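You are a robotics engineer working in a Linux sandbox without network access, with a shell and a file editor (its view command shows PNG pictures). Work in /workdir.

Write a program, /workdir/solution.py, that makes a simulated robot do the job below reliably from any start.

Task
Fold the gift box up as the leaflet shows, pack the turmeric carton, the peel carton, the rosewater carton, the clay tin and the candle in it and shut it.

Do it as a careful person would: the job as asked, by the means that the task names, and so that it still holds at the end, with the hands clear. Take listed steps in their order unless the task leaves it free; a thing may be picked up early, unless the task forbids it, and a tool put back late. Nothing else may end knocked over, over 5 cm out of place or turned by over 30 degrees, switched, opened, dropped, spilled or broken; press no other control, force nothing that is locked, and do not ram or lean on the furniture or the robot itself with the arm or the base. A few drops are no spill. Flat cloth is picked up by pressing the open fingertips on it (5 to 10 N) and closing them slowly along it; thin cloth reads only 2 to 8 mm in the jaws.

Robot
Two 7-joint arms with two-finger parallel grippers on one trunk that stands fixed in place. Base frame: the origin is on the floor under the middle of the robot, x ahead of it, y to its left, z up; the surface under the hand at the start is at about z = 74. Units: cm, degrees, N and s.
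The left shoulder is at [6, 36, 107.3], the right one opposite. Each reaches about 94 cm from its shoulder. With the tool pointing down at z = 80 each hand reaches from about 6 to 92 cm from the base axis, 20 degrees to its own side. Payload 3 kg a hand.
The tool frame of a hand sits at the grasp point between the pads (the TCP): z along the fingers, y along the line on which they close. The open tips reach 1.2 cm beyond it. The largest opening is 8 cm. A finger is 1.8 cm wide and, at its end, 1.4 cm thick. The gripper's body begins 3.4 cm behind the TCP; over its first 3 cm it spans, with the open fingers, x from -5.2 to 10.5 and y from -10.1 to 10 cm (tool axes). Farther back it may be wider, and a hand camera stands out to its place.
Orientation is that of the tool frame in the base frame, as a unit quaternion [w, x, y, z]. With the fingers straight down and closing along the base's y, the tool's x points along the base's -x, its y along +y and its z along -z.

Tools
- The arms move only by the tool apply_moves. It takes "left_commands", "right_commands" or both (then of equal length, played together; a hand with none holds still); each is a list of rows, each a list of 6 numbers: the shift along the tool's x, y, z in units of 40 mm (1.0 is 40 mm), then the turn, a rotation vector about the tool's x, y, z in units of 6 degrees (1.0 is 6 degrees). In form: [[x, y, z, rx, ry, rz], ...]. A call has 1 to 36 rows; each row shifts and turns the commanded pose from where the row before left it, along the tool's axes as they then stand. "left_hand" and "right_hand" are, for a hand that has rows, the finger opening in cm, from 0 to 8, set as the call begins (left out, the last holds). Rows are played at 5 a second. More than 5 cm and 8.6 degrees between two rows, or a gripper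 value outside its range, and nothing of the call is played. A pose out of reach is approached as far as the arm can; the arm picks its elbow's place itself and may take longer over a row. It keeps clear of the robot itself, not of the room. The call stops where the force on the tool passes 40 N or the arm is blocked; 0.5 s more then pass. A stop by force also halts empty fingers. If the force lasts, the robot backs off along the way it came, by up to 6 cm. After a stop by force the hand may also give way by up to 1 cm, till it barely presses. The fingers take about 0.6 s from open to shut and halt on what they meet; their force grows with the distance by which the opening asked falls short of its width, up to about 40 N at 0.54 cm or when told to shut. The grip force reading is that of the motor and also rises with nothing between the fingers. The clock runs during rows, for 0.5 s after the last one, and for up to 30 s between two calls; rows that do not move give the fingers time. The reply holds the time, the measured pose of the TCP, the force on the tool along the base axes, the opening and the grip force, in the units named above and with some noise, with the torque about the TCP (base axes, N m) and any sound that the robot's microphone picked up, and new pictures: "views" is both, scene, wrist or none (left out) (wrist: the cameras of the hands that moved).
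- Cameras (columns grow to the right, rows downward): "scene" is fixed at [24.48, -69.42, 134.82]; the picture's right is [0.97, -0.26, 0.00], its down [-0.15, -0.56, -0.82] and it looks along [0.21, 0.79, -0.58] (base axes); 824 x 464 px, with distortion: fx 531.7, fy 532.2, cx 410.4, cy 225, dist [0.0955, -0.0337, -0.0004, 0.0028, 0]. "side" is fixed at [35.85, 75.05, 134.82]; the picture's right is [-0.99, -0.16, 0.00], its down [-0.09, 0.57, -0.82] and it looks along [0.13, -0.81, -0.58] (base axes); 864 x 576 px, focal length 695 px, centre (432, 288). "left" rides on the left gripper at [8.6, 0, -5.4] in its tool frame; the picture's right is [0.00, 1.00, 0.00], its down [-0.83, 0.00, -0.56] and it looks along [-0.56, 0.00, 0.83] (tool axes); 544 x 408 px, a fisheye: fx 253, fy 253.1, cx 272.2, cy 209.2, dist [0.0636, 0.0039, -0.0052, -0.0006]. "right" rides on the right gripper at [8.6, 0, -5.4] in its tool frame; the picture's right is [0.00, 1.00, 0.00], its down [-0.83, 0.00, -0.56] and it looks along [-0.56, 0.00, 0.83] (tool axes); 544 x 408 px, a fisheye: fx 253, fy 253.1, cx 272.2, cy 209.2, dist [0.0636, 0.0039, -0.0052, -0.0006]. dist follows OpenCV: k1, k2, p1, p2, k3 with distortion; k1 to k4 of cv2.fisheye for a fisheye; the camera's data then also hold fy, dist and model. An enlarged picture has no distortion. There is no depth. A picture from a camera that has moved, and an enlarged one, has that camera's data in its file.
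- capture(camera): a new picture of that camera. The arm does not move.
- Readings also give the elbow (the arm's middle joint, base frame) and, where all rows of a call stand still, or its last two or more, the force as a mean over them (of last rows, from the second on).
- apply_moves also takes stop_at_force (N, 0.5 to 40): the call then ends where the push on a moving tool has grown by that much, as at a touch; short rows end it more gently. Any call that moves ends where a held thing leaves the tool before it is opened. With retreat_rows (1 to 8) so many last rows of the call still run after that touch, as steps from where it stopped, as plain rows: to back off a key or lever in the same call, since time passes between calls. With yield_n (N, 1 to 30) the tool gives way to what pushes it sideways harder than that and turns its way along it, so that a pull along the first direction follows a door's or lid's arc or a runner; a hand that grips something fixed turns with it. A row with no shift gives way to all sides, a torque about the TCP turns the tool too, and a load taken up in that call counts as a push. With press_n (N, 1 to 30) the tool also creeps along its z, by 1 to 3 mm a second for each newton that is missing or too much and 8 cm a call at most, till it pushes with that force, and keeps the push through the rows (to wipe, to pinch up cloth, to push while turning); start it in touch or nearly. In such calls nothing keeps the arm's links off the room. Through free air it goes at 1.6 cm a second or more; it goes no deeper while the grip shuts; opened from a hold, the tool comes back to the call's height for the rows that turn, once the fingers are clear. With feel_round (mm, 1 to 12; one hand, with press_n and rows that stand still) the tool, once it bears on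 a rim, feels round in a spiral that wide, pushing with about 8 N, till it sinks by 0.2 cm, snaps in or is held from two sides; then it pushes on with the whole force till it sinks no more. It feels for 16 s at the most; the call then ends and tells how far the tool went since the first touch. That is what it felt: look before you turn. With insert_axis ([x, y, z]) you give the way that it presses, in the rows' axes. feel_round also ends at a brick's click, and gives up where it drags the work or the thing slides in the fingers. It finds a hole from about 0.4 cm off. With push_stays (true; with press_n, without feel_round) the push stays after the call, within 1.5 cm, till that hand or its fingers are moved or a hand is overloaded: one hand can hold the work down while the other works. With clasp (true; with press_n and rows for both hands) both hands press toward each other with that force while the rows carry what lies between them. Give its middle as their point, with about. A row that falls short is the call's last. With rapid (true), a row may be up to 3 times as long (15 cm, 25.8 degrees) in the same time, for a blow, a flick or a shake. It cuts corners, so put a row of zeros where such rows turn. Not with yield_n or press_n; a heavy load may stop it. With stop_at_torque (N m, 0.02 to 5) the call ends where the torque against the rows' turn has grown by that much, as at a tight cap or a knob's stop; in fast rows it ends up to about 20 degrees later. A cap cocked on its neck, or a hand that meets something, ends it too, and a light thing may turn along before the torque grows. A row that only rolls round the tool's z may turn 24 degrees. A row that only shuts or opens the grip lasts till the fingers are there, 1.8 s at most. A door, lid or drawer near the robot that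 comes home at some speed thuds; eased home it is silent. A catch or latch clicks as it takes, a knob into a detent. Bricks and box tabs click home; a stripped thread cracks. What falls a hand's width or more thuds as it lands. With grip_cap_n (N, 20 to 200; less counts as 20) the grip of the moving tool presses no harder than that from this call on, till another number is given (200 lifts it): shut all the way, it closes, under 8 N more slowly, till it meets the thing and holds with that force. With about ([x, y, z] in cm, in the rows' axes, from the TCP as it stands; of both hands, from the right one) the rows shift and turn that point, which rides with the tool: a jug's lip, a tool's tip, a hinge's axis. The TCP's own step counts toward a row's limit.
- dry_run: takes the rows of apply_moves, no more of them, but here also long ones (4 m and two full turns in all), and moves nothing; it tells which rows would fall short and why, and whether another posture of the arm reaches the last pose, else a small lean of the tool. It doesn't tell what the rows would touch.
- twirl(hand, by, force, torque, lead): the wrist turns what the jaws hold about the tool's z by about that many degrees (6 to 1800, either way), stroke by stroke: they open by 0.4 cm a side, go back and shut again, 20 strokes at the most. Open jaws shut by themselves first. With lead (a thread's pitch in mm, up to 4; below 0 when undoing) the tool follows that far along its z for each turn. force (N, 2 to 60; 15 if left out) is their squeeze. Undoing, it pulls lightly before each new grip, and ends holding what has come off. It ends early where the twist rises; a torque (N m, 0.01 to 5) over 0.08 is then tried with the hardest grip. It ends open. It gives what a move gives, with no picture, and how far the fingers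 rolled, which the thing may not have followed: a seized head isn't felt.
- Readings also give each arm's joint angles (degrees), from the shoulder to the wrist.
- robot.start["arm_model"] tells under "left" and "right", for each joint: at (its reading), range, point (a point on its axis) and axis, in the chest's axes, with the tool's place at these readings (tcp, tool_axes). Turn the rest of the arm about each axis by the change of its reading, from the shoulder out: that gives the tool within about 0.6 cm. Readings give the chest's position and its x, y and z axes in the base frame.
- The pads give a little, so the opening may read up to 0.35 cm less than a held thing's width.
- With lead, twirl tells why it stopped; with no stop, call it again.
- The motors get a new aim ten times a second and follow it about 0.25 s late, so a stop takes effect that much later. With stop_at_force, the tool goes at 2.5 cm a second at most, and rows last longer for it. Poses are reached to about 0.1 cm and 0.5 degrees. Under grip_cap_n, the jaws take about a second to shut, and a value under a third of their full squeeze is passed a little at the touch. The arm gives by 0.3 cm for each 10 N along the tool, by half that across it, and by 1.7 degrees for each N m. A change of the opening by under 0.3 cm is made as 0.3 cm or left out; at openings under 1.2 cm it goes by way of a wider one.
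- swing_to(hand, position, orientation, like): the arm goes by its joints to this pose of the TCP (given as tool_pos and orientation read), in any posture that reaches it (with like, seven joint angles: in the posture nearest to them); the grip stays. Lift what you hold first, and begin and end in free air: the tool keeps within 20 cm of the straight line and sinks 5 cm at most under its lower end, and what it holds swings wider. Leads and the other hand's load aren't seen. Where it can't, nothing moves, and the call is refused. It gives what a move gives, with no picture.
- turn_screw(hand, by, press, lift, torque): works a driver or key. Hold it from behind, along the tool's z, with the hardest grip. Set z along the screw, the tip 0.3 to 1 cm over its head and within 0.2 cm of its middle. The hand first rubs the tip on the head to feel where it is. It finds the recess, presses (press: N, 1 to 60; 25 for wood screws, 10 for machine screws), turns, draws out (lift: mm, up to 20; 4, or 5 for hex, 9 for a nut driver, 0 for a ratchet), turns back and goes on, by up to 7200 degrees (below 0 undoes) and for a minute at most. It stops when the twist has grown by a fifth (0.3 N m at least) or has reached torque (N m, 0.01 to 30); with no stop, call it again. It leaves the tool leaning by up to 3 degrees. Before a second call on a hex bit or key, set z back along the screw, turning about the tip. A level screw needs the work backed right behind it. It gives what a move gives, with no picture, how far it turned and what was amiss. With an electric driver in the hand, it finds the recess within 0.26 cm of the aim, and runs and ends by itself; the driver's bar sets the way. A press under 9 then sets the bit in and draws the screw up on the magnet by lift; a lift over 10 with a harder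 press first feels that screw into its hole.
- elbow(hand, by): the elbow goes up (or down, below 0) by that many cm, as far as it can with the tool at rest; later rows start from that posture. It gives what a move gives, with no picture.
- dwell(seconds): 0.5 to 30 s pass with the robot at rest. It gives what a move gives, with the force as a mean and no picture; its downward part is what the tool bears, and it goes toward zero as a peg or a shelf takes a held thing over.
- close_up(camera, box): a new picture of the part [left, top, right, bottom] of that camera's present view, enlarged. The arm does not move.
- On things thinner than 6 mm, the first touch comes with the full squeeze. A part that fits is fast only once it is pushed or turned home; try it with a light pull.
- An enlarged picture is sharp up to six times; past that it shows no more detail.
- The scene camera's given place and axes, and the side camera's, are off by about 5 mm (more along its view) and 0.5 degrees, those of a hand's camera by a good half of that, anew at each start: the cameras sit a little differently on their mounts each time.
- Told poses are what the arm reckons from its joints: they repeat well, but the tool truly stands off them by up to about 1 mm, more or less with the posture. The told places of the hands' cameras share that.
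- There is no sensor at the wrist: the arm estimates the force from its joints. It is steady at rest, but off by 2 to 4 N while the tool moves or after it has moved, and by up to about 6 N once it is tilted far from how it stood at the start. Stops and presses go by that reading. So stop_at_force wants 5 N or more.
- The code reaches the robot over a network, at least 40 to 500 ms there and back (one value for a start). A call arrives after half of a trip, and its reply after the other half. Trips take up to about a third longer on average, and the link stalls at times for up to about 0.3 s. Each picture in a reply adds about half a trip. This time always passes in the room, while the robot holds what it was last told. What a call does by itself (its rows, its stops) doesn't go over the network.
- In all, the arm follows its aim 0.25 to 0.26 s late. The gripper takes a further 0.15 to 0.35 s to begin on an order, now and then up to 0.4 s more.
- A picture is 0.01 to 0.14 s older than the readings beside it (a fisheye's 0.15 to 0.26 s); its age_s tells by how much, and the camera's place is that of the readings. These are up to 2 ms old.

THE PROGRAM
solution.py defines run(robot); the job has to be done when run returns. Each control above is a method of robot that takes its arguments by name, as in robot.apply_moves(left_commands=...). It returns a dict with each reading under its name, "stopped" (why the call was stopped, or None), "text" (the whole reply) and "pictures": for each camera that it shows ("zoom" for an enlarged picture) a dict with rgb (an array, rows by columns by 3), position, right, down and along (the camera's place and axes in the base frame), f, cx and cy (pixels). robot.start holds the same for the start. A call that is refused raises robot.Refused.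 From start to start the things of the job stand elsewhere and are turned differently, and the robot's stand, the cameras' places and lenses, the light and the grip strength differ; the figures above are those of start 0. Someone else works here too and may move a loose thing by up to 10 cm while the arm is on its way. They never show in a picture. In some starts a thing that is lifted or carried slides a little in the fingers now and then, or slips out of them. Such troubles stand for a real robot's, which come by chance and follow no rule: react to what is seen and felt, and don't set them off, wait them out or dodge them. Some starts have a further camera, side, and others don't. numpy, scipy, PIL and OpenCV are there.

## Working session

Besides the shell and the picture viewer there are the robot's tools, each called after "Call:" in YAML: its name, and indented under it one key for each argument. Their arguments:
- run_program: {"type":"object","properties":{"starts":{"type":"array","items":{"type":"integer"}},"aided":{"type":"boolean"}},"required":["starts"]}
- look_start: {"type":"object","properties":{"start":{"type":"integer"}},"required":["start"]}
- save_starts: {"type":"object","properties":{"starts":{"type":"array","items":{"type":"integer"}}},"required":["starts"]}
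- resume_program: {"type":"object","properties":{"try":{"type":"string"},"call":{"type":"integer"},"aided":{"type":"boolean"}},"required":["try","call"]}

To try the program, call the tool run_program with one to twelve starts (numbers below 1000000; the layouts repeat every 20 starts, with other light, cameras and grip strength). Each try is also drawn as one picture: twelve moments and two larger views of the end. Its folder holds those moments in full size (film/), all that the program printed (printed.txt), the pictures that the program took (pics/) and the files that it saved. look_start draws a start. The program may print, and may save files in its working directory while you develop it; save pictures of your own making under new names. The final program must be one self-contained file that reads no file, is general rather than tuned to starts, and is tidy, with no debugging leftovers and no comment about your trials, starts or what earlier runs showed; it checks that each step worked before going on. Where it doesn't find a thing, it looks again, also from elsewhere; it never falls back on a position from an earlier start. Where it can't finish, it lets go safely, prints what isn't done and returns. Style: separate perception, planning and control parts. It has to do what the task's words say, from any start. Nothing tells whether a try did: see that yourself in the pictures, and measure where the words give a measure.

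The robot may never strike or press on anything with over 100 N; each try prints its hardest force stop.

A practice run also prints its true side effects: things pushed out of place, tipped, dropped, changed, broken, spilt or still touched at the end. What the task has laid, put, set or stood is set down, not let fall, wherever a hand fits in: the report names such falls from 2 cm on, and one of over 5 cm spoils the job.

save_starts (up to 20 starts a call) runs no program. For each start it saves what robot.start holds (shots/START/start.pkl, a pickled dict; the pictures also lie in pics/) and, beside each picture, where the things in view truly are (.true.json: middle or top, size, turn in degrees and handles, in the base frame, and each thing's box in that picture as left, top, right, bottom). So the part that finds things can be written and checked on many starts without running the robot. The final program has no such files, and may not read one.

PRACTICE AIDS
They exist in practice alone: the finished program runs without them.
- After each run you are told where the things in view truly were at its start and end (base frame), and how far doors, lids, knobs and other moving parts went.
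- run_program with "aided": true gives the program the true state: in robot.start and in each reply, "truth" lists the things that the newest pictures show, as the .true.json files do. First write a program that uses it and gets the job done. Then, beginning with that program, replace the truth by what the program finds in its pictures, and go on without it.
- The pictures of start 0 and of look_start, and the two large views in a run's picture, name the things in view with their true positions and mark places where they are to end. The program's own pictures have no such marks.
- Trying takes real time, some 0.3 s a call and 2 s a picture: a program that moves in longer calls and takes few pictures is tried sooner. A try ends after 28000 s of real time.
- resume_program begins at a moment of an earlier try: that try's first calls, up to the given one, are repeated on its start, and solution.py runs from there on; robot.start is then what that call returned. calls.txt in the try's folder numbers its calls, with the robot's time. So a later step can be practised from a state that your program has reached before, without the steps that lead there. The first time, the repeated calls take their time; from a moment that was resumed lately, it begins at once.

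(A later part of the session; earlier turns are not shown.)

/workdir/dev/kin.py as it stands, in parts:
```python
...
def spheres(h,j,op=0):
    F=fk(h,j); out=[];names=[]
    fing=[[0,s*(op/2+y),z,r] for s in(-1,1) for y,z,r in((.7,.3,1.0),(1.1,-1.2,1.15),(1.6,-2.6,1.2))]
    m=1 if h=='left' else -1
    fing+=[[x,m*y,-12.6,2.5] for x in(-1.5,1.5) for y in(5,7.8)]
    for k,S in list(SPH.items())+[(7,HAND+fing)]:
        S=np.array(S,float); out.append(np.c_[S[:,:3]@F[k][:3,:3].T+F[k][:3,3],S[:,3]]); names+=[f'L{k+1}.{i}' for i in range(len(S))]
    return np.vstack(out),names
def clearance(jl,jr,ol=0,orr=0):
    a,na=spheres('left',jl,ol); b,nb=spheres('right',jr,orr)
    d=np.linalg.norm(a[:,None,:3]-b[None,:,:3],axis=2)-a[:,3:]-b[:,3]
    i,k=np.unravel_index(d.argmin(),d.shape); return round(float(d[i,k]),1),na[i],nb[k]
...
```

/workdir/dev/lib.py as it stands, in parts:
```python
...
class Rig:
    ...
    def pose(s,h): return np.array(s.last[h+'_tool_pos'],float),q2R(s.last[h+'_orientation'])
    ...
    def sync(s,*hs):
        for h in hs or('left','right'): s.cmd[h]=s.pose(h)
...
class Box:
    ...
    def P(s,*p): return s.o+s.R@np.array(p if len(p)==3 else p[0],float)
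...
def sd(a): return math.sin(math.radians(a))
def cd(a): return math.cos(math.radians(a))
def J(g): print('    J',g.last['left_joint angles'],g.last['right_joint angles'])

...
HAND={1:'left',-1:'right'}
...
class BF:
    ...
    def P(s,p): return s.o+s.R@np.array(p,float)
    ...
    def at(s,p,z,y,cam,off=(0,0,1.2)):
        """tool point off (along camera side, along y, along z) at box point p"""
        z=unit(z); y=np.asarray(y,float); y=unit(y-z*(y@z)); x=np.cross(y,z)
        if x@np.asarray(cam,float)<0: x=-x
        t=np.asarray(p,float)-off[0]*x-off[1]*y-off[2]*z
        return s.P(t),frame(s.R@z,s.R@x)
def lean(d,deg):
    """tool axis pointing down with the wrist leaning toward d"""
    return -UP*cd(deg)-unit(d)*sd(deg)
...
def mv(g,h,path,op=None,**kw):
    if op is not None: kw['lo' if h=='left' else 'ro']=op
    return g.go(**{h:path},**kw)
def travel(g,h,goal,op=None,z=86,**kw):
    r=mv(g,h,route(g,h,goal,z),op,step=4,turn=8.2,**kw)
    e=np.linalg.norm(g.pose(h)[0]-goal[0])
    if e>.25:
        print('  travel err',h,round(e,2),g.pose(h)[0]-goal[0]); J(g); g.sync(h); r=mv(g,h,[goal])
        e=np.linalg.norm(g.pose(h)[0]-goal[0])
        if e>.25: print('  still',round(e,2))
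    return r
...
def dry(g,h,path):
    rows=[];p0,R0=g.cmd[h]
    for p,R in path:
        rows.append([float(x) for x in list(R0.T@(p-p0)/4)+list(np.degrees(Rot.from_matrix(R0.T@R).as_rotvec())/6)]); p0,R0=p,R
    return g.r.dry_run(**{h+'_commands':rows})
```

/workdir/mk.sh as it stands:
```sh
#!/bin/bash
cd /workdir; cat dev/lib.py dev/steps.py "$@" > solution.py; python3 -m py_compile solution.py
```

```bash
cd /workdir && cat > dev/c2.py <<'EOF'
import pickle,sys,numpy as np
sys.path.insert(0,'dev'); import kin
np.set_printoptions(precision=1,suppress=True,linewidth=200)
D=[(s is None,jl,jr) for name,du,q,s,jl,jr,op in pickle.load(open('runs/020_start3/clear.pkl','rb'))]
D+=[(True,[20.0, 31.3, 18.5, 135.8, 27.5, 7.5, -87.9],[16.7, 2.7, 18.7, 154.1, 0.9, 22.0, 39.5]),(False,[17.6, 31.2, 18.0, 136.5, 8.5, 8.5, -71.3],[-9.8, 26.4, 27.0, 149.2, -33.1, 4.0, -36.6])]
def seg(a,b,c,d):
    t=np.linspace(0,1,25)[:,None]; P=a+(b-a)*t; Q=c+(d-c)*t
    return np.linalg.norm(P[:,None]-Q[None],axis=2).min()
for blk,jl,jr in D:
    A=[f[:3,3] for f in kin.fk('left',jl)]; Bq=[f[:3,3] for f in kin.fk('right',jr)]
    def segs(A): return {'fore':(A[3],A[4]),'off':(A[5],A[6]),'j7':(A[6],A[6]+(A[7]-A[6])*.5)}
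    a,b=segs(A),segs(Bq)
    print(blk,kin.clearance(jl,jr),' '.join(f'{i}-{k}:{seg(*a[i],*b[k]):.1f}' for i in a for k in b))
EOF
python3 dev/c2.py
```

```text
False (2.2, 'L7.1', 'L8.6') fore-fore:28.9 fore-off:22.6 fore-j7:22.6 off-fore:27.2 off-off:19.2 off-j7:19.1 j7-fore:26.6 j7-off:18.8 j7-j7:16.6
False (-0.9, 'L8.8', 'L8.13') fore-fore:25.8 fore-off:18.0 fore-j7:17.9 off-fore:25.2 off-off:16.5 off-j7:16.5 j7-fore:24.9 j7-off:16.4 j7-j7:14.2
True (-0.3, 'L8.7', 'L8.13') fore-fore:24.0 fore-off:17.8 fore-j7:17.7 off-fore:24.0 off-off:17.7 off-j7:17.6 j7-fore:26.8 j7-off:18.7 j7-j7:16.8
False (4.6, 'L7.0', 'L7.0') fore-fore:26.4 fore-off:20.2 fore-j7:19.9 off-fore:24.4 off-off:16.3 off-j7:16.0 j7-fore:23.5 j7-off:15.9 j7-j7:12.4
True (2.7, 'L7.0', 'L8.25') fore-fore:23.9 fore-off:16.4 fore-j7:16.1 off-fore:23.3 off-off:14.8 off-j7:14.5 j7-fore:22.8 j7-off:14.6 j7-j7:11.2
True (4.5, 'L7.0', 'L8.26') fore-fore:25.9 fore-off:17.7 fore-j7:17.3 off-fore:25.9 off-off:17.5 off-j7:17.1 j7-fore:26.5 j7-off:18.3 j7-j7:15.3
False (-1.0, 'L8.6', 'L8.6') fore-fore:30.2 fore-off:26.9 fore-j7:26.9 off-fore:25.7 off-off:20.4 off-j7:20.4 j7-fore:25.7 j7-off:20.4 j7-j7:20.2
False (-0.9, 'L8.5', 'L8.6') fore-fore:26.5 fore-off:18.2 fore-j7:18.2 off-fore:22.6 off-off:13.8 off-j7:13.8 j7-fore:22.6 j7-off:13.8 j7-j7:13.4
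True (2.4, 'L8.26', 'L7.0') fore-fore:25.4 fore-off:16.6 fore-j7:16.6 off-fore:23.1 off-off:14.9 off-j7:14.9 j7-fore:23.1 j7-off:15.0 j7-j7:14.7
False (1.1, 'L8.26', 'L8.25') fore-fore:28.2 fore-off:19.9 fore-j7:19.9 off-fore:27.5 off-off:18.8 off-j7:18.7 j7-fore:27.1 j7-off:18.7 j7-j7:16.4
False (-0.8, 'L8.13', 'L8.7') fore-fore:27.5 fore-off:18.7 fore-j7:18.7 off-fore:27.4 off-off:18.7 off-j7:18.7 j7-fore:27.3 j7-off:19.6 j7-j7:16.2
False (0.8, 'L8.11', 'L8.7') fore-fore:22.7 fore-off:15.6 fore-j7:15.6 off-fore:22.8 off-off:16.3 off-j7:16.3 j7-fore:24.2 j7-off:20.0 j7-j7:16.4
True (6.2, 'L7.0', 'L8.13') fore-fore:30.4 fore-off:25.6 fore-j7:22.7 off-fore:30.4 off-off:25.0 off-j7:22.1 j7-fore:31.9 j7-off:25.2 j7-j7:21.8
False (16.5, 'L7.0', 'L7.0') fore-fore:37.9 fore-off:31.9 fore-j7:31.1 off-fore:35.4 off-off:28.1 off-j7:27.4 j7-fore:34.7 j7-off:27.8 j7-j7:24.2
```

View /workdir/runs/021_start3/film.png

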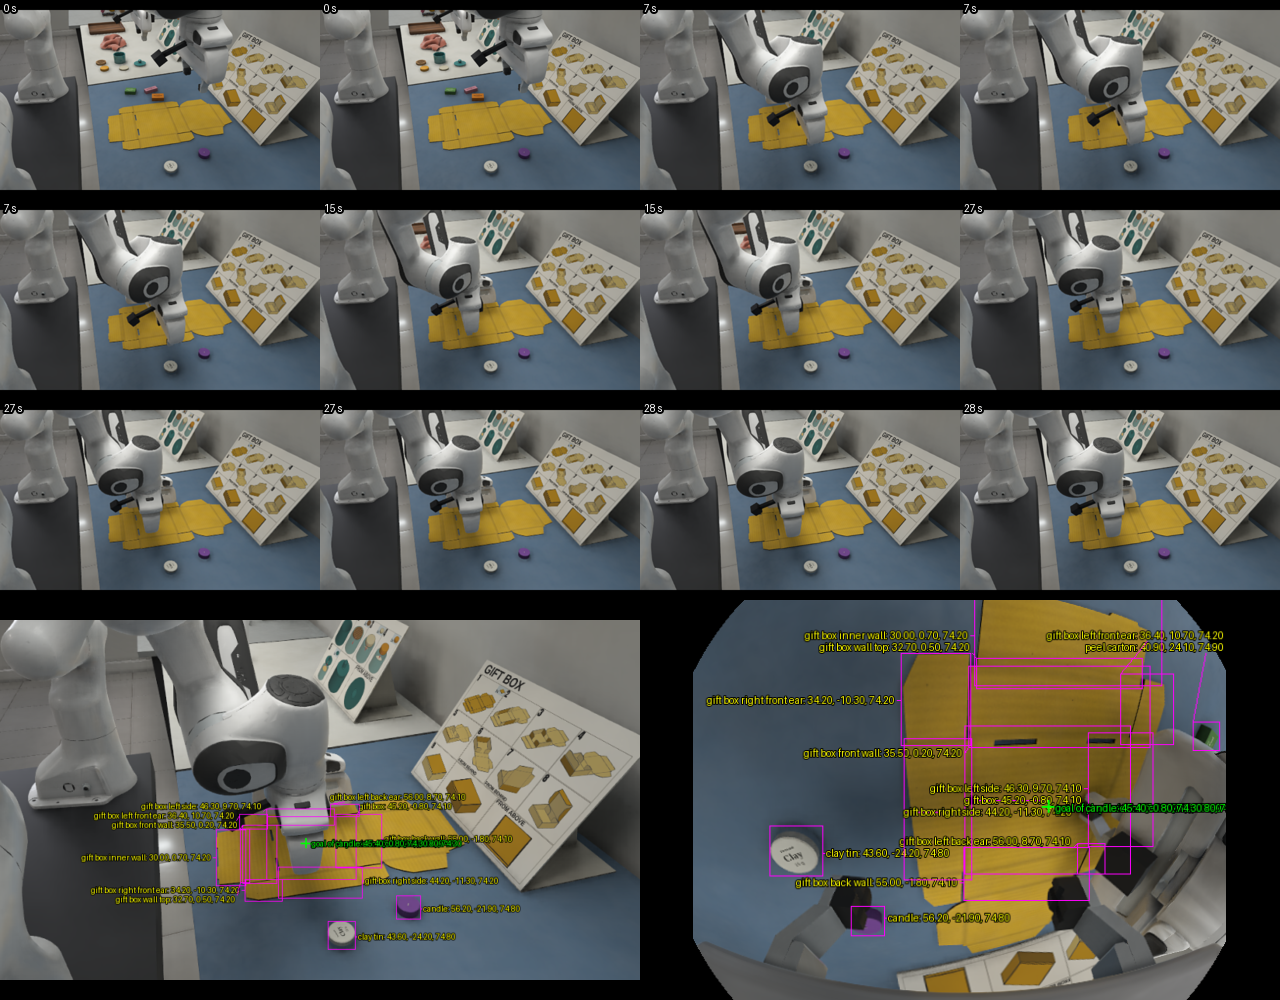

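```bash
cd /workdir && cat > dev/e17.py <<'EOF'
import re,pickle
def run(robot):
    g=Rig(robot); B=BF((45.15,-0.75),-6)
    p,R=g.pose('right'); J(g)
    for d in((0,0,-1),(0,1,0),(-1,0,0),(1,0,0),(0,0,1),(0,-1,0)):
        r=dry(g,'right',[(p+B.R@np.array(d)*k*.5,R) for k in range(1,20)]); print(d,r['text'][:330])
    T=B.at((-5.3,-13.3,1.5),lean(-V,2.4),-V,-U,(0,4,1.2))
    print(dry(g,'right',[T])['text'])
    print(dry(g,'right',[(p+B.R@np.array((0,-5,0)),R),(T[0]+B.R@np.array((0,-5,0)),T[1])]+[(T[0]+B.R@np.array((0,k,0)),T[1]) for k in range(-4,8)])['text'])
EOF
./mk.sh dev/e17.py
```

```text
(no output)
```

Call:
resume_program:
  try: "021_start3"
  call: 4
  aided: true

```text
start 3: the program ran to its end; ended at 12 s after 8 calls; force stops 0; side effects: kit box is still touched; picture: runs/022_start3/film.png
truly, at the start (base frame, cm): gift box middle [45.1, -0.8, 74.1], turned -96.0 degrees; turmeric carton middle [51.7, 15.2, 74.9], turned -16.0 degrees; gift box inside top [45.3, -0.8, 74.3], turned -96.0 degrees; peel carton middle [40.9, 24.1, 74.9], turned 159.0 degrees; rosewater carton middle [50.3, 22.2, 74.9], turned 11.0 degrees; clay tin middle [43.6, -24.2, 74.8], turned 99.0 degrees; candle middle [56.2, -21.9, 74.8], turned -135.0 degrees; gift box left side middle [46.2, 9.8, 74.1], turned to -0.0 degrees (shut 90.0, open 0.0); gift box left front ear middle [36.3, 10.7, 74.1], turned to -0.0 degrees (shut 90.0, open 0.0); gift box left back ear middle [55.9, 8.8, 74.1], turned to 0.0 degrees (shut 90.0, open 0.0); gift box right back ear middle [53.8, -12.2, 74.1], turned to 0.0 degrees (shut 90.0, open 0.0); gift box right side middle [44.1, -11.3, 74.1], turned to -0.0 degrees (shut 90.0, open 0.0); gift box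 right lid wing middle [63.5, -12.2, 74.1], turned to 0.0 degrees (shut 90.0, open 0.0); gift box right front ear middle [34.2, -10.3, 74.1], turned to -0.0 degrees (shut 90.0, open 0.0); gift box left lid wing middle [65.4, 6.8, 74.1], turned to 0.0 degrees (shut 90.0, open 0.0); gift box front wall middle [35.4, 0.2, 74.1], turned to -0.0 degrees (shut 90.0, open 0.0)
truly, at the end (base frame, cm): gift box middle [45.2, -0.8, 74.1], turned -96.0 degrees; turmeric carton middle [51.7, 15.2, 74.9], turned -16.0 degrees; gift box inside top [45.3, -0.8, 74.3], turned -96.0 degrees; peel carton middle [40.9, 24.1, 74.9], turned 159.0 degrees; rosewater carton middle [50.3, 22.2, 74.9], turned 11.0 degrees; clay tin middle [43.6, -24.2, 74.8], turned 99.0 degrees; candle middle [56.2, -21.9, 74.8], turned -135.0 degrees; gift box left side middle [46.2, 9.7, 74.1], turned to 0.0 degrees (shut 90.0, open 0.0); gift box back wall middle [55.0, -1.8, 74.1], turned to 0.0 degrees (shut 90.0, open 0.0); gift box front wall middle [35.4, 0.2, 74.2], turned to 0.0 degrees (shut 90.0, open 0.0); gift box left back ear middle [55.9, 8.7, 74.1], turned to 0.0 degrees (shut 90.0, open 0.0); gift box left front ear middle [36.3, 10.7, 74.2], turned to 0.0 degrees (shut 90.0, open 0.0); gift box right side middle [44.1, -11.3, 74.2], turned to 0.0 degrees (shut 90.0, open 0.0); gift box right front ear middle [34.2, -10.3, 74.2], turned to -0.0 degrees (shut 90.0, open 0.0); gift box wall top middle [32.7, 0.5, 74.2], turned to -0.0 degrees (shut 90.0, open 0.0); gift box inner wall middle [30.0, 0.8, 74.2], turned to -0.0 degrees (shut 90.0, open 0.0)
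truly, parts that move: gift box left side turns from 90 (shut) to 0 (open) degrees: -0 at the start, -0 to -0 on the way, 0 at the end; gift box left front ear turns from 90 (shut) to 0 (open) degrees: -0 at the start, -0 to -0 on the way, 0 at the end; gift box left back ear turns from 90 (shut) to 0 (open) degrees: 0 at the start, 0 to 0 on the way, 0 at the end; gift box right back ear turns from 90 (shut) to 0 (open) degrees: 0 at the start, 0 to 0 on the way, 0 at the end; gift box right side turns from 90 (shut) to 0 (open) degrees: -0 at the start, -0 to -0 on the way, 0 at the end; gift box right lid wing turns from 90 (shut) to 0 (open) degrees: 0 at the start, 0 to 0 on the way, 0 at the end; gift box right front ear turns from 90 (shut) to 0 (open) degrees: -0 at the start, -0 to -0 on the way, -0 at the end; gift box left lid wing turns from 90 (shut) to 0 (open) degrees: 0 at the start, 0 to 0 on the way, 0 at the end
    J [20.0, 31.3, 18.5, 135.8, 27.5, 7.5, -87.9] [16.7, 2.7, 18.7, 154.1, 0.9, 22.0, 39.5]
(0, 0, -1) every row is in reach
(0, 1, 0) right hand would fall short: row 1, 2, 3, 4, 5, 6, 7, 8, 9, 10, 11, 12, 13, 14, 15, 16, 17, 18, 19 (row 1: the arm would meet the other arm; short by 0.4 cm and 0.0 degrees; no clear posture reaches the last pose from here)
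(-1, 0, 0) right hand would fall short: row 1, 2, 3, 4, 5, 6, 7, 8, 9, 10, 11, 12, 13, 14, 15, 16, 17, 18, 19 (row 1: the arm would meet the other arm; short by 0.4 cm and 0.0 degrees; another posture of the arm reaches the last pose)
(1, 0, 0) every row is in reach
(0, 0, 1) right hand would fall short: row 2, 3, 4, 5, 6, 7, 8, 9, 10, 11, 12, 13, 14, 15, 16, 17, 18, 19 (row 2: the arm would meet the other arm; short by 0.4 cm and 0.0 degrees; another posture of the arm reaches the last pose)
(0, -1, 0) every row is in reach
right hand would fall short: row 1 (row 1: the arm would meet the other arm; short by 8.7 cm and 2.0 degrees; another posture of the arm reaches the last pose)
right hand would fall short: row 11, 12, 13, 14 (row 11: the arm would meet the other arm; short by 0.5 cm and 0.0 degrees; no clear posture reaches the last pose from here; it does with the tool turned by [12.0, 9.0, 0.0] degrees about the base axes)
```

```bash
cd /workdir && cat > dev/e18.py <<'EOF'
import re,pickle
def run(robot):
    global hgap
    hg=hgap; hgap=lambda *a:9
    g=Rig(robot); out=[]; rng=np.random.default_rng(1)
    def ori(s):
        k=rng.integers(3); cam=[-U,s*V,U][k]; y=U if k==1 else V
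        a=rng.uniform(-110,110); return lean(s*V*cd(a)+U*sd(a),rng.uniform(0,22)),y,cam
    for i in range(22):
        B=BF((rng.uniform(42,56),rng.uniform(-6,6)),rng.uniform(-25,25)); s=[1,-1][i%2]; h,k=HAND[s],HAND[-s]
        Rr=ori(-s)
        travel(g,k,B.at((4,-s*22,12),*Rr),0,z=84)
        travel(g,h,B.at((0,s*5,10),*ori(s)),0,z=84)
        for j in range(4):
            du,dz=rng.uniform(-13,13),rng.uniform(-2,12)
            travel(g,k,B.at((du,-s*21,10+dz),*Rr),z=80)
            path=[]
            for v in np.arange(-19,8,1.):
                q=B.at((du,s*v,10+dz),*Rr); a,b=(g.cmd[h],q) if s>0 else (q,g.cmd[h])
                if hg(a,0,b,0)<.5: break
                path.append(q)
            if not path: continue
            r=mv(g,k,path)
            e=np.linalg.norm(g.pose(k)[0]-path[-1][0])
            out.append((e>.3,r['stopped'],g.last['left_joint angles'],g.last['right_joint angles']))
            g.sync(k); mv(g,k,[B.at((du,-s*21,10+dz),*Rr)]); g.sync(k)
        mv(g,h,[(g.cmd[h][0]+V*s*14,g.cmd[h][1])])
    pickle.dump(out,open('clear.pkl','wb')); print(sum(o[0] for o in out),len(out))
EOF
./mk.sh dev/e18.py
```

```text
(no output)
```

Call:
run_program:
  starts: [3]
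  aided: true

```text
start 3: the program ran to its end; ended at 765 s after 338 calls; force stops 1, the hardest at 45 N; side effects: none; picture: runs/023_start3/film.png
truly, at the start (base frame, cm): gift box middle [45.1, -0.8, 74.1], turned -96.0 degrees; turmeric carton middle [51.7, 15.2, 74.9], turned -16.0 degrees; gift box inside top [45.3, -0.8, 74.3], turned -96.0 degrees; peel carton middle [40.9, 24.1, 74.9], turned 159.0 degrees; rosewater carton middle [50.3, 22.2, 74.9], turned 11.0 degrees; clay tin middle [43.6, -24.2, 74.8], turned 99.0 degrees; candle middle [56.2, -21.9, 74.8], turned -135.0 degrees; gift box left side middle [46.2, 9.8, 74.1], turned to -0.0 degrees (shut 90.0, open 0.0); gift box left front ear middle [36.3, 10.7, 74.1], turned to -0.0 degrees (shut 90.0, open 0.0); gift box left back ear middle [55.9, 8.8, 74.1], turned to 0.0 degrees (shut 90.0, open 0.0); gift box right back ear middle [53.8, -12.2, 74.1], turned to 0.0 degrees (shut 90.0, open 0.0); gift box right side middle [44.1, -11.3, 74.1], turned to -0.0 degrees (shut 90.0, open 0.0); gift box right lid wing middle [63.5, -12.2, 74.1], turned to 0.0 degrees (shut 90.0, open 0.0); gift box right front ear middle [34.2, -10.3, 74.1], turned to -0.0 degrees (shut 90.0, open 0.0); gift box left lid wing middle [65.4, 6.8, 74.1], turned to 0.0 degrees (shut 90.0, open 0.0); gift box front wall middle [35.4, 0.2, 74.1], turned to -0.0 degrees (shut 90.0, open 0.0)
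truly, at the end (base frame, cm): gift box middle [45.1, -0.8, 74.1], turned -96.0 degrees; turmeric carton middle [51.7, 15.2, 74.9], turned -16.0 degrees; gift box inside top [45.3, -0.8, 74.3], turned -96.0 degrees; peel carton middle [40.9, 24.1, 74.9], turned 159.0 degrees; rosewater carton middle [50.3, 22.2, 74.9], turned 11.0 degrees; clay tin middle [43.6, -24.2, 74.8], turned 99.0 degrees; candle middle [56.2, -21.9, 74.8], turned -135.0 degrees; gift box right back ear middle [53.8, -12.2, 74.1], turned to 0.0 degrees (shut 90.0, open 0.0); gift box right lid wing middle [63.5, -12.2, 74.1], turned to 0.0 degrees (shut 90.0, open 0.0); gift box right side middle [44.1, -11.3, 74.1], turned to -0.0 degrees (shut 90.0, open 0.0); gift box left front ear middle [36.3, 10.7, 74.1], turned to -0.0 degrees (shut 90.0, open 0.0); gift box left side middle [46.2, 9.8, 74.1], turned to -0.0 degrees (shut 90.0, open 0.0); gift box back wall middle [54.9, -1.7, 74.1], turned to -0.0 degrees (shut 90.0, open 0.0); gift box lid middle [64.2, -2.7, 74.1], turned to 0.0 degrees (shut 90.0, open 0.0); gift box right front ear middle [34.2, -10.3, 74.1], turned to -0.0 degrees (shut 90.0, open 0.0); gift box front wall middle [35.4, 0.2, 74.1], turned to -0.0 degrees (shut 90.0, open 0.0)
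truly, parts that move: gift box left side turns from 90 (shut) to 0 (open) degrees: -0 at the start, -0 to -0 on the way, -0 at the end; gift box left front ear turns from 90 (shut) to 0 (open) degrees: -0 at the start, -0 to -0 on the way, -0 at the end; gift box left back ear turns from 90 (shut) to 0 (open) degrees: 0 at the start, 0 to 0 on the way, 0 at the end; gift box right back ear turns from 90 (shut) to 0 (open) degrees: 0 at the start, 0 to 0 on the way, 0 at the end; gift box right side turns from 90 (shut) to 0 (open) degrees: -0 at the start, -0 to -0 on the way, -0 at the end; gift box right lid wing turns from 90 (shut) to 0 (open) degrees: 0 at the start, 0 to 0 on the way, 0 at the end; gift box right front ear turns from 90 (shut) to 0 (open) degrees: -0 at the start, -0 to -0 on the way, -0 at the end; gift box left lid wing turns from 90 (shut) to 0 (open) degrees: 0 at the start, 0 to 0 on the way, 0 at the end
  travel err left 10.59 [-7.27 -1.17 -7.61]
    J [-76.0, 3.7, 117.0, 168.4, 77.5, -11.7, -209.9] [22.7, 17.6, 18.2, 134.3, -13.2, 27.6, -137.4]
  still 10.38
  STOP stopped in row 4 (left hand): the arm was blocked; the commanded pose is now the [-0.7  1.1 -0.2] [ 1.  -1.2  1.7]
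  travel err left 24.88 [-15.01  19.73   2.12]
    J [-123.3, 1.3, 164.6, 164.4, 78.1, -9.7, -207.3] [-5.0, 14.8, 13.8, 130.7, 14.9, 50.9, -166.7]
  still 24.13
  travel err left 15.78 [ 1.13 14.24  6.7 ]
    J [-131.9, 10.8, 130.1, 154.7, -44.5, 17.3, -189.1] [-6.5, 12.6, 14.1, 119.2, 13.4, 64.6, -164.2]
  travel err left 1.98 [1.89 0.31 0.48]
    J [-111.3, 21.8, 117.5, 173.7, -52.0, 16.2, -113.5] [-6.0, 25.9, 42.7, 129.7, -14.0, 34.1, 36.4]
  still 1.97
  travel err left 5.91 [ 5.3   2.63 -0.12]
    J [-93.9, 34.2, 111.4, 173.8, -47.0, 30.4, -90.9] [18.3, 13.8, 19.5, 150.8, 0.7, -3.2, 10.3]
  still 5.92
  STOP stopped in row 11 (left hand): the force on the tool passed its limit at 45 N (t [-2.   1.  -1.3] [ 2.1 -0.7  2.6]
  travel err right 0.36 [-0.   -0.16  0.32]
    J [-93.9, 36.6, 104.6, 155.8, -38.3, 44.8, -111.4] [-105.2, 5.9, 126.1, 163.1, -17.3, 10.3, 60.7]
  travel err right 8.56 [ 7.   -1.63 -4.66]
    J [1.4, 22.6, 40.5, 132.6, -27.7, 32.5, -41.1] [-41.8, -77.9, 72.1, 173.8, 90.1, 85.2, -113.8]
  still 8.38
  travel err right 6.24 [ 6.04 -1.54 -0.31]
    J [1.5, 22.6, 40.5, 132.6, -27.7, 32.5, -41.1] [-36.9, -50.8, 71.6, 173.8, 90.3, 57.4, -118.3]
  still 6.16
24 88
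```

```bash
cd /workdir && cat > dev/c3.py <<'EOF'
import pickle,sys,numpy as np,math
sys.path.insert(0,'dev'); import kin
np.set_printoptions(precision=1,suppress=True,linewidth=200)
D=[(s is None,jl,jr) for name,du,q,s,jl,jr,op in pickle.load(open('runs/020_start3/clear.pkl','rb'))]
D+=[(True,[20.0, 31.3, 18.5, 135.8, 27.5, 7.5, -87.9],[16.7, 2.7, 18.7, 154.1, 0.9, 22.0, 39.5])]
for b,s,jl,jr in pickle.load(open('runs/023_start3/clear.pkl','rb')):
    if not s and max(jl[3],jr[3])<172 and abs(jl[6])<200: D.append((bool(b),jl,jr))
pickle.dump(D,open('dev/clearD.pkl','wb'))
def boxes(h,j):
    F=kin.fk(h,j); m=1 if h=='left' else -1
    return [('L5',F[4],[-5.8,5.5,-5.5,13,-26.5,5.2]),('L6',F[5],[-4.8,13.2,-5.1,8.2,-4.4,5.6]),('L7',F[7],[-4.4,4.4,min(-4.4*m,9.5*m),max(-4.4*m,9.5*m),-15.5,-10]),('H',F[7],[-3.2,3.2,-10.2,10.2,-12.6,-3.4])]
def bd(a,b):
    best=99
    for (n,T,B),(n2,T2,B2) in((a,b),(b,a)):
        G=np.stack(np.meshgrid(*[np.linspace(B[2*i],B[2*i+1],15) for i in range(3)]),-1).reshape(-1,3)
        P=(G@T[:3,:3].T+T[:3,3]-T2[:3,3])@T2[:3,:3]; B2=np.array(B2)
        d=np.maximum(B2[::2]-P,P-B2[1::2]); best=min(best,(np.linalg.norm(np.maximum(d,0),axis=1)+np.minimum(d.max(1),0)).min())
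    return best
if __name__=='__main__':
  rows=[]
  for blk,jl,jr in D:
    L,R=boxes('left',jl),boxes('right',jr)
    d=sorted((round(bd(a,b),1),a[0]+'-'+b[0]) for a in L for b in R if not(a[0]=='H' and b[0]=='H'))
    a,na=kin.spheres('left',jl); b,nb=kin.spheres('right',jr)
    dd=np.linalg.norm(a[:,None,:3]-b[None,:,:3],axis=2)-a[:,3:]-b[:,3]
    isH=lambda n:n.startswith('L8') and int(n[3:])<24
    dd[np.ix_([isH(n) for n in na],[isH(n) for n in nb])]=99
    i,k=np.unravel_index(dd.argmin(),dd.shape)
    rows.append((not blk,dd.min(),na[i],nb[k],d[:3]))
  for r in sorted(rows)[:50]: print('free' if r[0] else 'BLK ',round(r[1],1),r[2],r[3],[(float(a),b) for a,b in r[4]])
EOF
python3 dev/c3.py
```

```text
BLK  -0.9 L8.26 L5.9 [(-2.8, 'L7-L5'), (-1.1, 'L6-L5'), (-0.9, 'H-L5')]
BLK  0.3 L8.0 L5.9 [(-1.5, 'H-L5'), (3.1, 'L7-L5'), (3.9, 'L6-L5')]
BLK  0.3 L6.3 L5.9 [(-3.6, 'L6-L5'), (-0.0, 'L7-L5'), (2.1, 'L5-L5')]
BLK  0.7 L7.0 L5.9 [(-1.8, 'L6-L5'), (0.0, 'L7-L5'), (1.3, 'H-L5')]
BLK  0.9 L7.0 L5.9 [(-2.4, 'L6-L5'), (-1.3, 'L7-L5'), (-0.9, 'H-L5')]
BLK  1.1 L6.2 L5.9 [(-2.3, 'L6-L5'), (-1.2, 'L7-L5'), (-0.8, 'H-L5')]
BLK  1.2 L6.4 L5.6 [(-4.0, 'L6-L5'), (0.4, 'L5-L5'), (2.2, 'L6-L6')]
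BLK  1.4 L7.0 L5.9 [(0.2, 'L6-L5'), (0.3, 'L7-L5'), (1.2, 'H-L5')]
BLK  1.7 L7.1 L5.9 [(0.5, 'L6-L5'), (0.7, 'L7-L5'), (1.3, 'H-L5')]
BLK  1.8 L7.1 L5.9 [(0.1, 'H-L5'), (0.6, 'L7-L5'), (1.2, 'L6-L5')]
BLK  2.0 L8.26 L8.0 [(0.2, 'L7-H'), (0.2, 'L7-L7'), (2.4, 'H-L7')]
BLK  2.3 L7.0 L8.9 [(-0.4, 'L6-L7'), (-0.1, 'L6-H'), (0.4, 'L6-L5')]
BLK  2.3 L8.28 L5.9 [(-0.1, 'L7-L5'), (1.2, 'H-L5'), (2.0, 'L7-L7')]
BLK  2.4 L8.26 L7.0 [(-0.1, 'L7-L6'), (1.5, 'L7-L7'), (2.6, 'L5-H')]
BLK  2.6 L8.26 L8.6 [(0.2, 'H-L7'), (0.4, 'L7-H'), (0.7, 'L7-L7')]
BLK  2.6 L8.26 L8.7 [(-0.1, 'L7-H'), (4.3, 'L7-L7'), (4.9, 'L6-H')]
BLK  2.7 L7.0 L8.25 [(1.3, 'L7-L7'), (1.5, 'L6-L7'), (2.3, 'L6-L6')]
BLK  4.1 L6.0 L8.28 [(1.3, 'L6-L7'), (1.7, 'L5-L7'), (2.3, 'L5-H')]
BLK  4.5 L7.0 L8.26 [(2.9, 'L7-L7'), (3.7, 'L6-L7'), (4.0, 'H-L7')]
BLK  4.8 L7.1 L8.6 [(1.6, 'L5-H'), (2.6, 'L7-H'), (3.1, 'L6-H')]
BLK  4.9 L6.3 L5.9 [(0.5, 'L6-L5'), (2.0, 'L5-L5'), (3.0, 'L6-L7')]
BLK  4.9 L8.1 L8.28 [(3.0, 'L5-L7'), (3.9, 'L7-H'), (4.1, 'L6-L7')]
BLK  5.1 L7.0 L8.7 [(1.0, 'L7-H'), (3.1, 'L6-H'), (3.6, 'L5-H')]
BLK  5.7 L8.0 L7.0 [(3.8, 'H-L7'), (3.8, 'L6-L5'), (3.9, 'L5-L5')]
BLK  6.1 L6.0 L8.26 [(4.9, 'L6-H'), (5.0, 'L5-H'), (5.6, 'L6-L7')]
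BLK  6.2 L7.0 L8.13 [(4.8, 'L6-H'), (5.1, 'L7-H'), (5.2, 'L5-H')]
free -0.8 L8.26 L7.0 [(-2.3, 'H-L7'), (-2.3, 'L7-H'), (-1.5, 'L7-L7')]
free -0.8 L8.26 L8.26 [(-1.8, 'L7-L7'), (-1.4, 'H-L7'), (-0.6, 'L7-H')]
free -0.2 L8.18 L8.28 [(0.9, 'L7-L6'), (1.4, 'H-L6'), (1.4, 'H-L7')]
free -0.2 L8.28 L8.7 [(0.1, 'L7-H'), (2.7, 'L6-H'), (2.9, 'L7-L7')]
free -0.0 L8.26 L8.26 [(0.9, 'H-L7'), (0.9, 'L7-H'), (1.5, 'L7-L7')]
free 0.1 L8.18 L8.26 [(-0.6, 'L7-L5'), (0.2, 'H-L5'), (2.1, 'L6-L5')]
free 0.2 L8.0 L6.3 [(-1.1, 'H-L6'), (-0.3, 'H-L7'), (2.5, 'L6-L6')]
free 0.2 L8.26 L8.7 [(1.1, 'L7-H'), (2.4, 'L7-L7'), (3.7, 'L6-H')]
free 0.5 L8.28 L8.6 [(0.4, 'L7-H'), (3.8, 'L7-L5'), (4.2, 'L6-H')]
free 0.7 L8.18 L8.26 [(1.6, 'L7-L7'), (2.1, 'L7-L5'), (2.3, 'H-L7')]
free 0.7 L8.28 L8.6 [(1.6, 'L7-H'), (3.1, 'L6-L5'), (3.8, 'L7-L5')]
free 0.7 L7.1 L8.6 [(-1.4, 'L7-H'), (2.9, 'L5-H'), (3.0, 'L6-H')]
free 0.8 L8.18 L8.28 [(-0.7, 'H-L5'), (-0.5, 'L7-L5'), (-0.1, 'H-L7')]
free 0.9 L8.18 L8.26 [(-0.6, 'H-L5'), (-0.5, 'L7-L5'), (1.5, 'H-L7')]
free 0.9 L8.26 L8.13 [(0.4, 'L7-H'), (1.6, 'L6-L5'), (2.8, 'L6-H')]
free 1.0 L8.13 L6.2 [(-1.2, 'H-L6'), (0.1, 'H-L7'), (0.9, 'L7-L5')]
free 1.1 L8.13 L7.0 [(0.9, 'H-L7'), (1.1, 'H-L6'), (2.0, 'L7-L6')]
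free 1.1 L8.26 L8.25 [(0.7, 'H-L7'), (1.4, 'L7-L7'), (2.6, 'L7-H')]
free 1.3 L8.28 L8.7 [(1.5, 'L7-H'), (3.3, 'L7-L7'), (3.9, 'H-L7')]
free 1.3 L8.13 L8.25 [(0.9, 'H-L7'), (1.5, 'H-L6'), (2.2, 'L7-L6')]
free 1.3 L8.7 L8.25 [(-2.2, 'L6-L5'), (-1.6, 'L7-L5'), (0.1, 'H-L5')]
free 1.4 L8.26 L8.6 [(2.0, 'L7-H'), (5.4, 'L7-L5'), (6.5, 'L6-H')]
free 1.4 L8.28 L8.26 [(0.1, 'L7-L7'), (1.0, 'L7-H'), (1.3, 'H-L7')]
free 1.5 L8.26 L8.13 [(0.3, 'L7-H'), (1.1, 'L6-L5'), (4.3, 'L6-H')]
```

```bash
cd /workdir && cat > dev/c4.py <<'EOF'
import pickle,sys,numpy as np,math
sys.path.insert(0,'dev'); import kin
np.set_printoptions(precision=1,suppress=True,linewidth=200)
D=pickle.load(open('dev/clearD.pkl','rb'))
def caps(h,j):
    F=kin.fk(h,j); m=1 if h=='left' else -1
    C=[('5a',4,(0,0,-31),(0,0,-21),6),('5b',4,(0,8,-20),(0,8,-6),2.5),('6',5,(0,0,-7),(0,0,1),5),('7',6,(0,0,-6),(0,0,8),4),('8',7,(-.5,6*m,-12.5),(.5,6*m,-12.5),3),('H',7,(0,-5,-6),(0,5,-6),4),('F',7,(0,-5,0),(0,5,0),2)]
    t=np.linspace(0,1,21)[:,None]
    return [(n,(np.array(a)+(np.array(b)-np.array(a))*t)@F[k][:3,:3].T+F[k][:3,3],r) for n,k,a,b,r in C]
rows=[]
for blk,jl,jr in D:
    d=sorted((round(float(np.linalg.norm(P[:,None]-Q[None],axis=2).min()-r-s),1),n+'-'+m) for n,P,r in caps('left',jl) for m,Q,s in caps('right',jr) if not(n in 'HF' and m in 'HF'))
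    rows.append((not blk,d[:4]))
for r in sorted(rows)[:44]: print('free' if r[0] else 'BLK ',r[1])
EOF
python3 dev/c4.py
```

```text
BLK  [(0.8, '8-6'), (4.3, '7-6'), (5.2, 'H-6'), (6.0, '8-7')]
BLK  [(1.2, '7-H'), (2.9, '8-H'), (3.1, '7-F'), (4.1, '7-7')]
BLK  [(1.5, '7-5b'), (2.6, '7-6'), (9.1, '7-5a'), (9.3, '5a-5b')]
BLK  [(1.7, '7-6'), (1.9, '7-5b'), (8.2, '6-6'), (8.5, '6-5b')]
BLK  [(1.9, '7-6'), (3.4, 'H-8'), (4.5, 'H-6'), (4.9, '7-5b')]
BLK  [(2.0, '7-6'), (3.1, 'H-6'), (4.5, '8-6'), (5.6, '7-5b')]
BLK  [(2.1, '7-6'), (3.5, 'H-8'), (4.8, 'H-6'), (5.0, '7-8')]
BLK  [(2.6, '7-6'), (3.3, 'H-6'), (4.3, '7-5b'), (4.3, '8-6')]
BLK  [(2.9, 'H-6'), (3.1, '7-6'), (4.8, '7-5b'), (5.8, '8-6')]
BLK  [(3.0, '7-6'), (3.0, 'H-6'), (5.4, '8-6'), (6.8, '7-5b')]
BLK  [(3.0, '8-H'), (5.0, '8-8'), (5.9, '6-8'), (6.8, '7-H')]
BLK  [(3.5, '7-8'), (3.6, 'H-7'), (3.7, '7-H'), (4.0, '7-7')]
BLK  [(3.5, 'H-6'), (7.6, '7-6'), (7.8, 'H-5b'), (8.2, '6-5b')]
BLK  [(3.8, '8-6'), (6.0, '8-H'), (6.4, 'H-7'), (6.8, '8-7')]
BLK  [(3.8, '8-7'), (4.8, '8-H'), (5.4, '7-H'), (5.4, 'H-7')]
BLK  [(4.3, '8-H'), (4.9, '8-7'), (5.0, 'H-7'), (6.4, '7-H')]
BLK  [(4.6, '8-H'), (5.7, '8-F'), (7.8, '6-8'), (8.2, '6-H')]
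BLK  [(5.1, '6-8'), (7.6, '6-7'), (8.2, 'H-8'), (9.4, '6-H')]
BLK  [(5.1, '7-H'), (5.9, '7-6'), (6.4, '8-H'), (6.7, '6-6')]
BLK  [(5.5, 'H-8'), (5.7, '7-8'), (5.9, 'H-7'), (6.0, '7-H')]
BLK  [(5.6, 'H-8'), (7.3, '7-8'), (7.5, '6-7'), (7.7, '6-8')]
BLK  [(6.1, '7-H'), (6.6, '6-8'), (7.3, '7-F'), (7.7, '6-H')]
BLK  [(6.7, '7-H'), (7.1, 'H-7'), (7.8, '6-7'), (8.8, '6-H')]
BLK  [(7.3, 'H-7'), (7.9, '6-6'), (7.9, '7-H'), (9.6, '7-7')]
BLK  [(7.6, '6-8'), (8.3, '6-H'), (8.3, '7-H'), (8.7, '7-8')]
BLK  [(7.9, '7-H'), (8.2, '6-H'), (9.2, '7-F'), (11.0, '8-H')]
free [(0.7, 'H-7'), (1.9, 'F-7'), (5.7, '7-7'), (5.7, 'H-6')]
free [(0.9, 'H-8'), (2.2, 'F-8'), (2.4, 'H-7'), (3.2, '8-7')]
free [(1.1, '8-7'), (1.2, '8-H'), (3.2, '7-H'), (3.2, 'H-7')]
free [(1.8, 'H-8'), (4.1, '8-7'), (4.4, 'F-8'), (4.5, 'H-7')]
free [(1.9, 'H-8'), (3.8, '8-8'), (4.2, 'H-7'), (5.8, '7-8')]
free [(2.1, '8-8'), (3.2, '8-H'), (3.3, 'H-8'), (5.6, 'H-7')]
free [(2.3, 'H-7'), (3.2, 'F-7'), (4.1, '8-7'), (6.2, '8-6')]
free [(2.4, 'H-8'), (3.7, 'H-7'), (3.8, 'F-8'), (4.2, '8-6')]
free [(2.5, '7-6'), (3.2, 'H-8'), (3.9, 'H-7'), (4.6, 'H-6')]
free [(2.5, '8-H'), (5.0, '8-F'), (5.9, '8-8'), (6.7, '7-8')]
free [(2.6, '7-H'), (3.0, '8-H'), (4.4, '8-7'), (4.8, '7-6')]
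free [(2.6, '8-8'), (4.2, '8-H'), (5.1, 'H-8'), (7.6, '7-8')]
free [(2.6, 'H-8'), (3.6, 'H-7'), (3.7, 'F-8'), (4.1, 'F-7')]
free [(2.9, 'H-7'), (3.4, '8-7'), (5.5, 'F-7'), (6.1, 'H-8')]
free [(3.0, '8-8'), (3.6, '8-H'), (4.4, '8-7'), (5.3, 'H-7')]
free [(3.0, '8-H'), (5.8, '8-8'), (6.0, '8-F'), (7.8, '7-8')]
free [(3.0, 'H-8'), (4.1, '8-8'), (4.6, 'H-7'), (4.9, '8-7')]
free [(3.1, '8-8'), (3.1, '8-H'), (5.0, '7-H'), (5.0, 'H-8')]
```

```bash
cd /workdir && cat > dev/c5.py <<'EOF'
import pickle,sys,numpy as np,math
sys.path.insert(0,'dev'); import kin
np.set_printoptions(precision=1,suppress=True,linewidth=200)
D=pickle.load(open('dev/clearD.pkl','rb'))
rows=[]
for blk,jl,jr in D:
    a,na=kin.spheres('right',jl); a[:,1]*=-1; b,nb=kin.spheres('right',jr)
    dd=np.linalg.norm(a[:,None,:3]-b[None,:,:3],axis=2)-a[:,3:]-b[:,3]
    isH=lambda n:n.startswith('L8') or n.startswith('L7')
    dd[np.ix_([isH(n) for n in na],[isH(n) for n in nb])]+=ADD if (ADD:=float(sys.argv[1])) else 0
    i,k=np.unravel_index(dd.argmin(),dd.shape)
    rows.append((not blk,dd.min(),na[i],nb[k]))
print(np.abs(kin.fk('left',jl)[7][:3,3]*[1,-1,1]-kin.fk('right',jl)[7][:3,3]).max())
for r in sorted(rows)[:44]: print('free' if r[0] else 'BLK ',round(r[1],1),r[2],r[3],end=' | ')
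EOF
python3 dev/c5.py 0; echo; python3 dev/c5.py 20
```

```text
1.4210854715202004e-14
BLK  -1.0 L5.9 L8.28 | BLK  -1.0 L5.9 L8.28 | BLK  -0.9 L8.26 L5.9 | BLK  -0.3 L8.13 L8.13 | BLK  -0.3 L5.9 L8.0 | BLK  0.1 L5.9 L8.26 | BLK  0.1 L5.7 L6.3 | BLK  0.1 L5.9 L6.3 | BLK  0.1 L5.9 L6.3 | BLK  0.3 L8.6 L5.9 | BLK  0.3 L6.3 L5.9 | BLK  0.4 L5.9 L6.2 | BLK  0.5 L5.9 L6.2 | BLK  0.5 L5.9 L5.9 | BLK  0.6 L5.9 L6.2 | BLK  0.6 L5.9 L8.6 | BLK  0.7 L8.18 L8.13 | BLK  0.7 L7.0 L5.9 | BLK  0.8 L5.9 L5.9 | BLK  0.9 L7.0 L5.9 | BLK  1.1 L6.2 L5.9 | BLK  1.2 L6.4 L5.6 | BLK  1.3 L5.9 L5.9 | BLK  1.4 L7.0 L5.9 | BLK  1.7 L7.1 L5.9 | BLK  1.8 L7.1 L5.9 | free -1.0 L8.0 L8.6 | free -0.9 L8.12 L8.13 | free -0.9 L8.1 L8.6 | free -0.8 L8.7 L8.7 | free -0.6 L8.18 L8.0 | free -0.5 L8.0 L8.0 | free -0.2 L8.18 L8.28 | free -0.2 L8.18 L8.0 | free -0.2 L8.28 L8.7 | free -0.2 L5.9 L8.28 | free 0.1 L8.18 L8.26 | free 0.2 L8.6 L6.3 | free 0.2 L8.26 L8.7 | free 0.3 L8.7 L8.6 | free 0.4 L8.6 L8.22 | free 0.4 L8.0 L8.18 | free 0.4 L8.7 L8.7 | free 0.5 L8.7 L8.13 | 
1.4210854715202004e-14
BLK  -1.0 L5.9 L8.28 | BLK  -1.0 L5.9 L8.28 | BLK  -0.9 L8.26 L5.9 | BLK  -0.3 L5.9 L8.0 | BLK  0.1 L5.9 L8.26 | BLK  0.1 L5.7 L6.3 | BLK  0.1 L5.9 L6.3 | BLK  0.1 L5.9 L6.3 | BLK  0.3 L8.6 L5.9 | BLK  0.3 L6.3 L5.9 | BLK  0.4 L5.9 L6.2 | BLK  0.5 L5.9 L6.2 | BLK  0.5 L5.9 L5.9 | BLK  0.6 L5.9 L6.2 | BLK  0.6 L5.9 L6.3 | BLK  0.6 L5.9 L8.6 | BLK  0.7 L7.0 L5.9 | BLK  0.8 L5.9 L5.9 | BLK  0.9 L7.0 L5.9 | BLK  1.1 L6.2 L5.9 | BLK  1.2 L6.4 L5.6 | BLK  1.3 L5.9 L5.9 | BLK  1.4 L7.0 L5.9 | BLK  1.7 L7.1 L5.9 | BLK  1.8 L7.1 L5.9 | BLK  2.3 L8.28 L5.9 | free -0.2 L5.9 L8.28 | free 0.2 L8.6 L6.3 | free 0.5 L5.9 L5.9 | free 0.6 L5.9 L5.9 | free 0.8 L5.9 L5.9 | free 0.9 L5.9 L5.7 | free 1.0 L8.7 L6.2 | free 1.1 L5.9 L5.9 | free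 1.2 L5.9 L5.9 | free 1.3 L8.28 L6.3 | free 1.4 L8.0 L6.2 | free 1.4 L5.9 L6.3 | free 1.6 L5.9 L5.9 | free 1.6 L5.9 L8.6 | free 1.6 L5.9 L6.3 | free 1.8 L5.9 L6.2 | free 1.9 L6.2 L5.9 | free 1.9 L5.9 L5.9 | 
```

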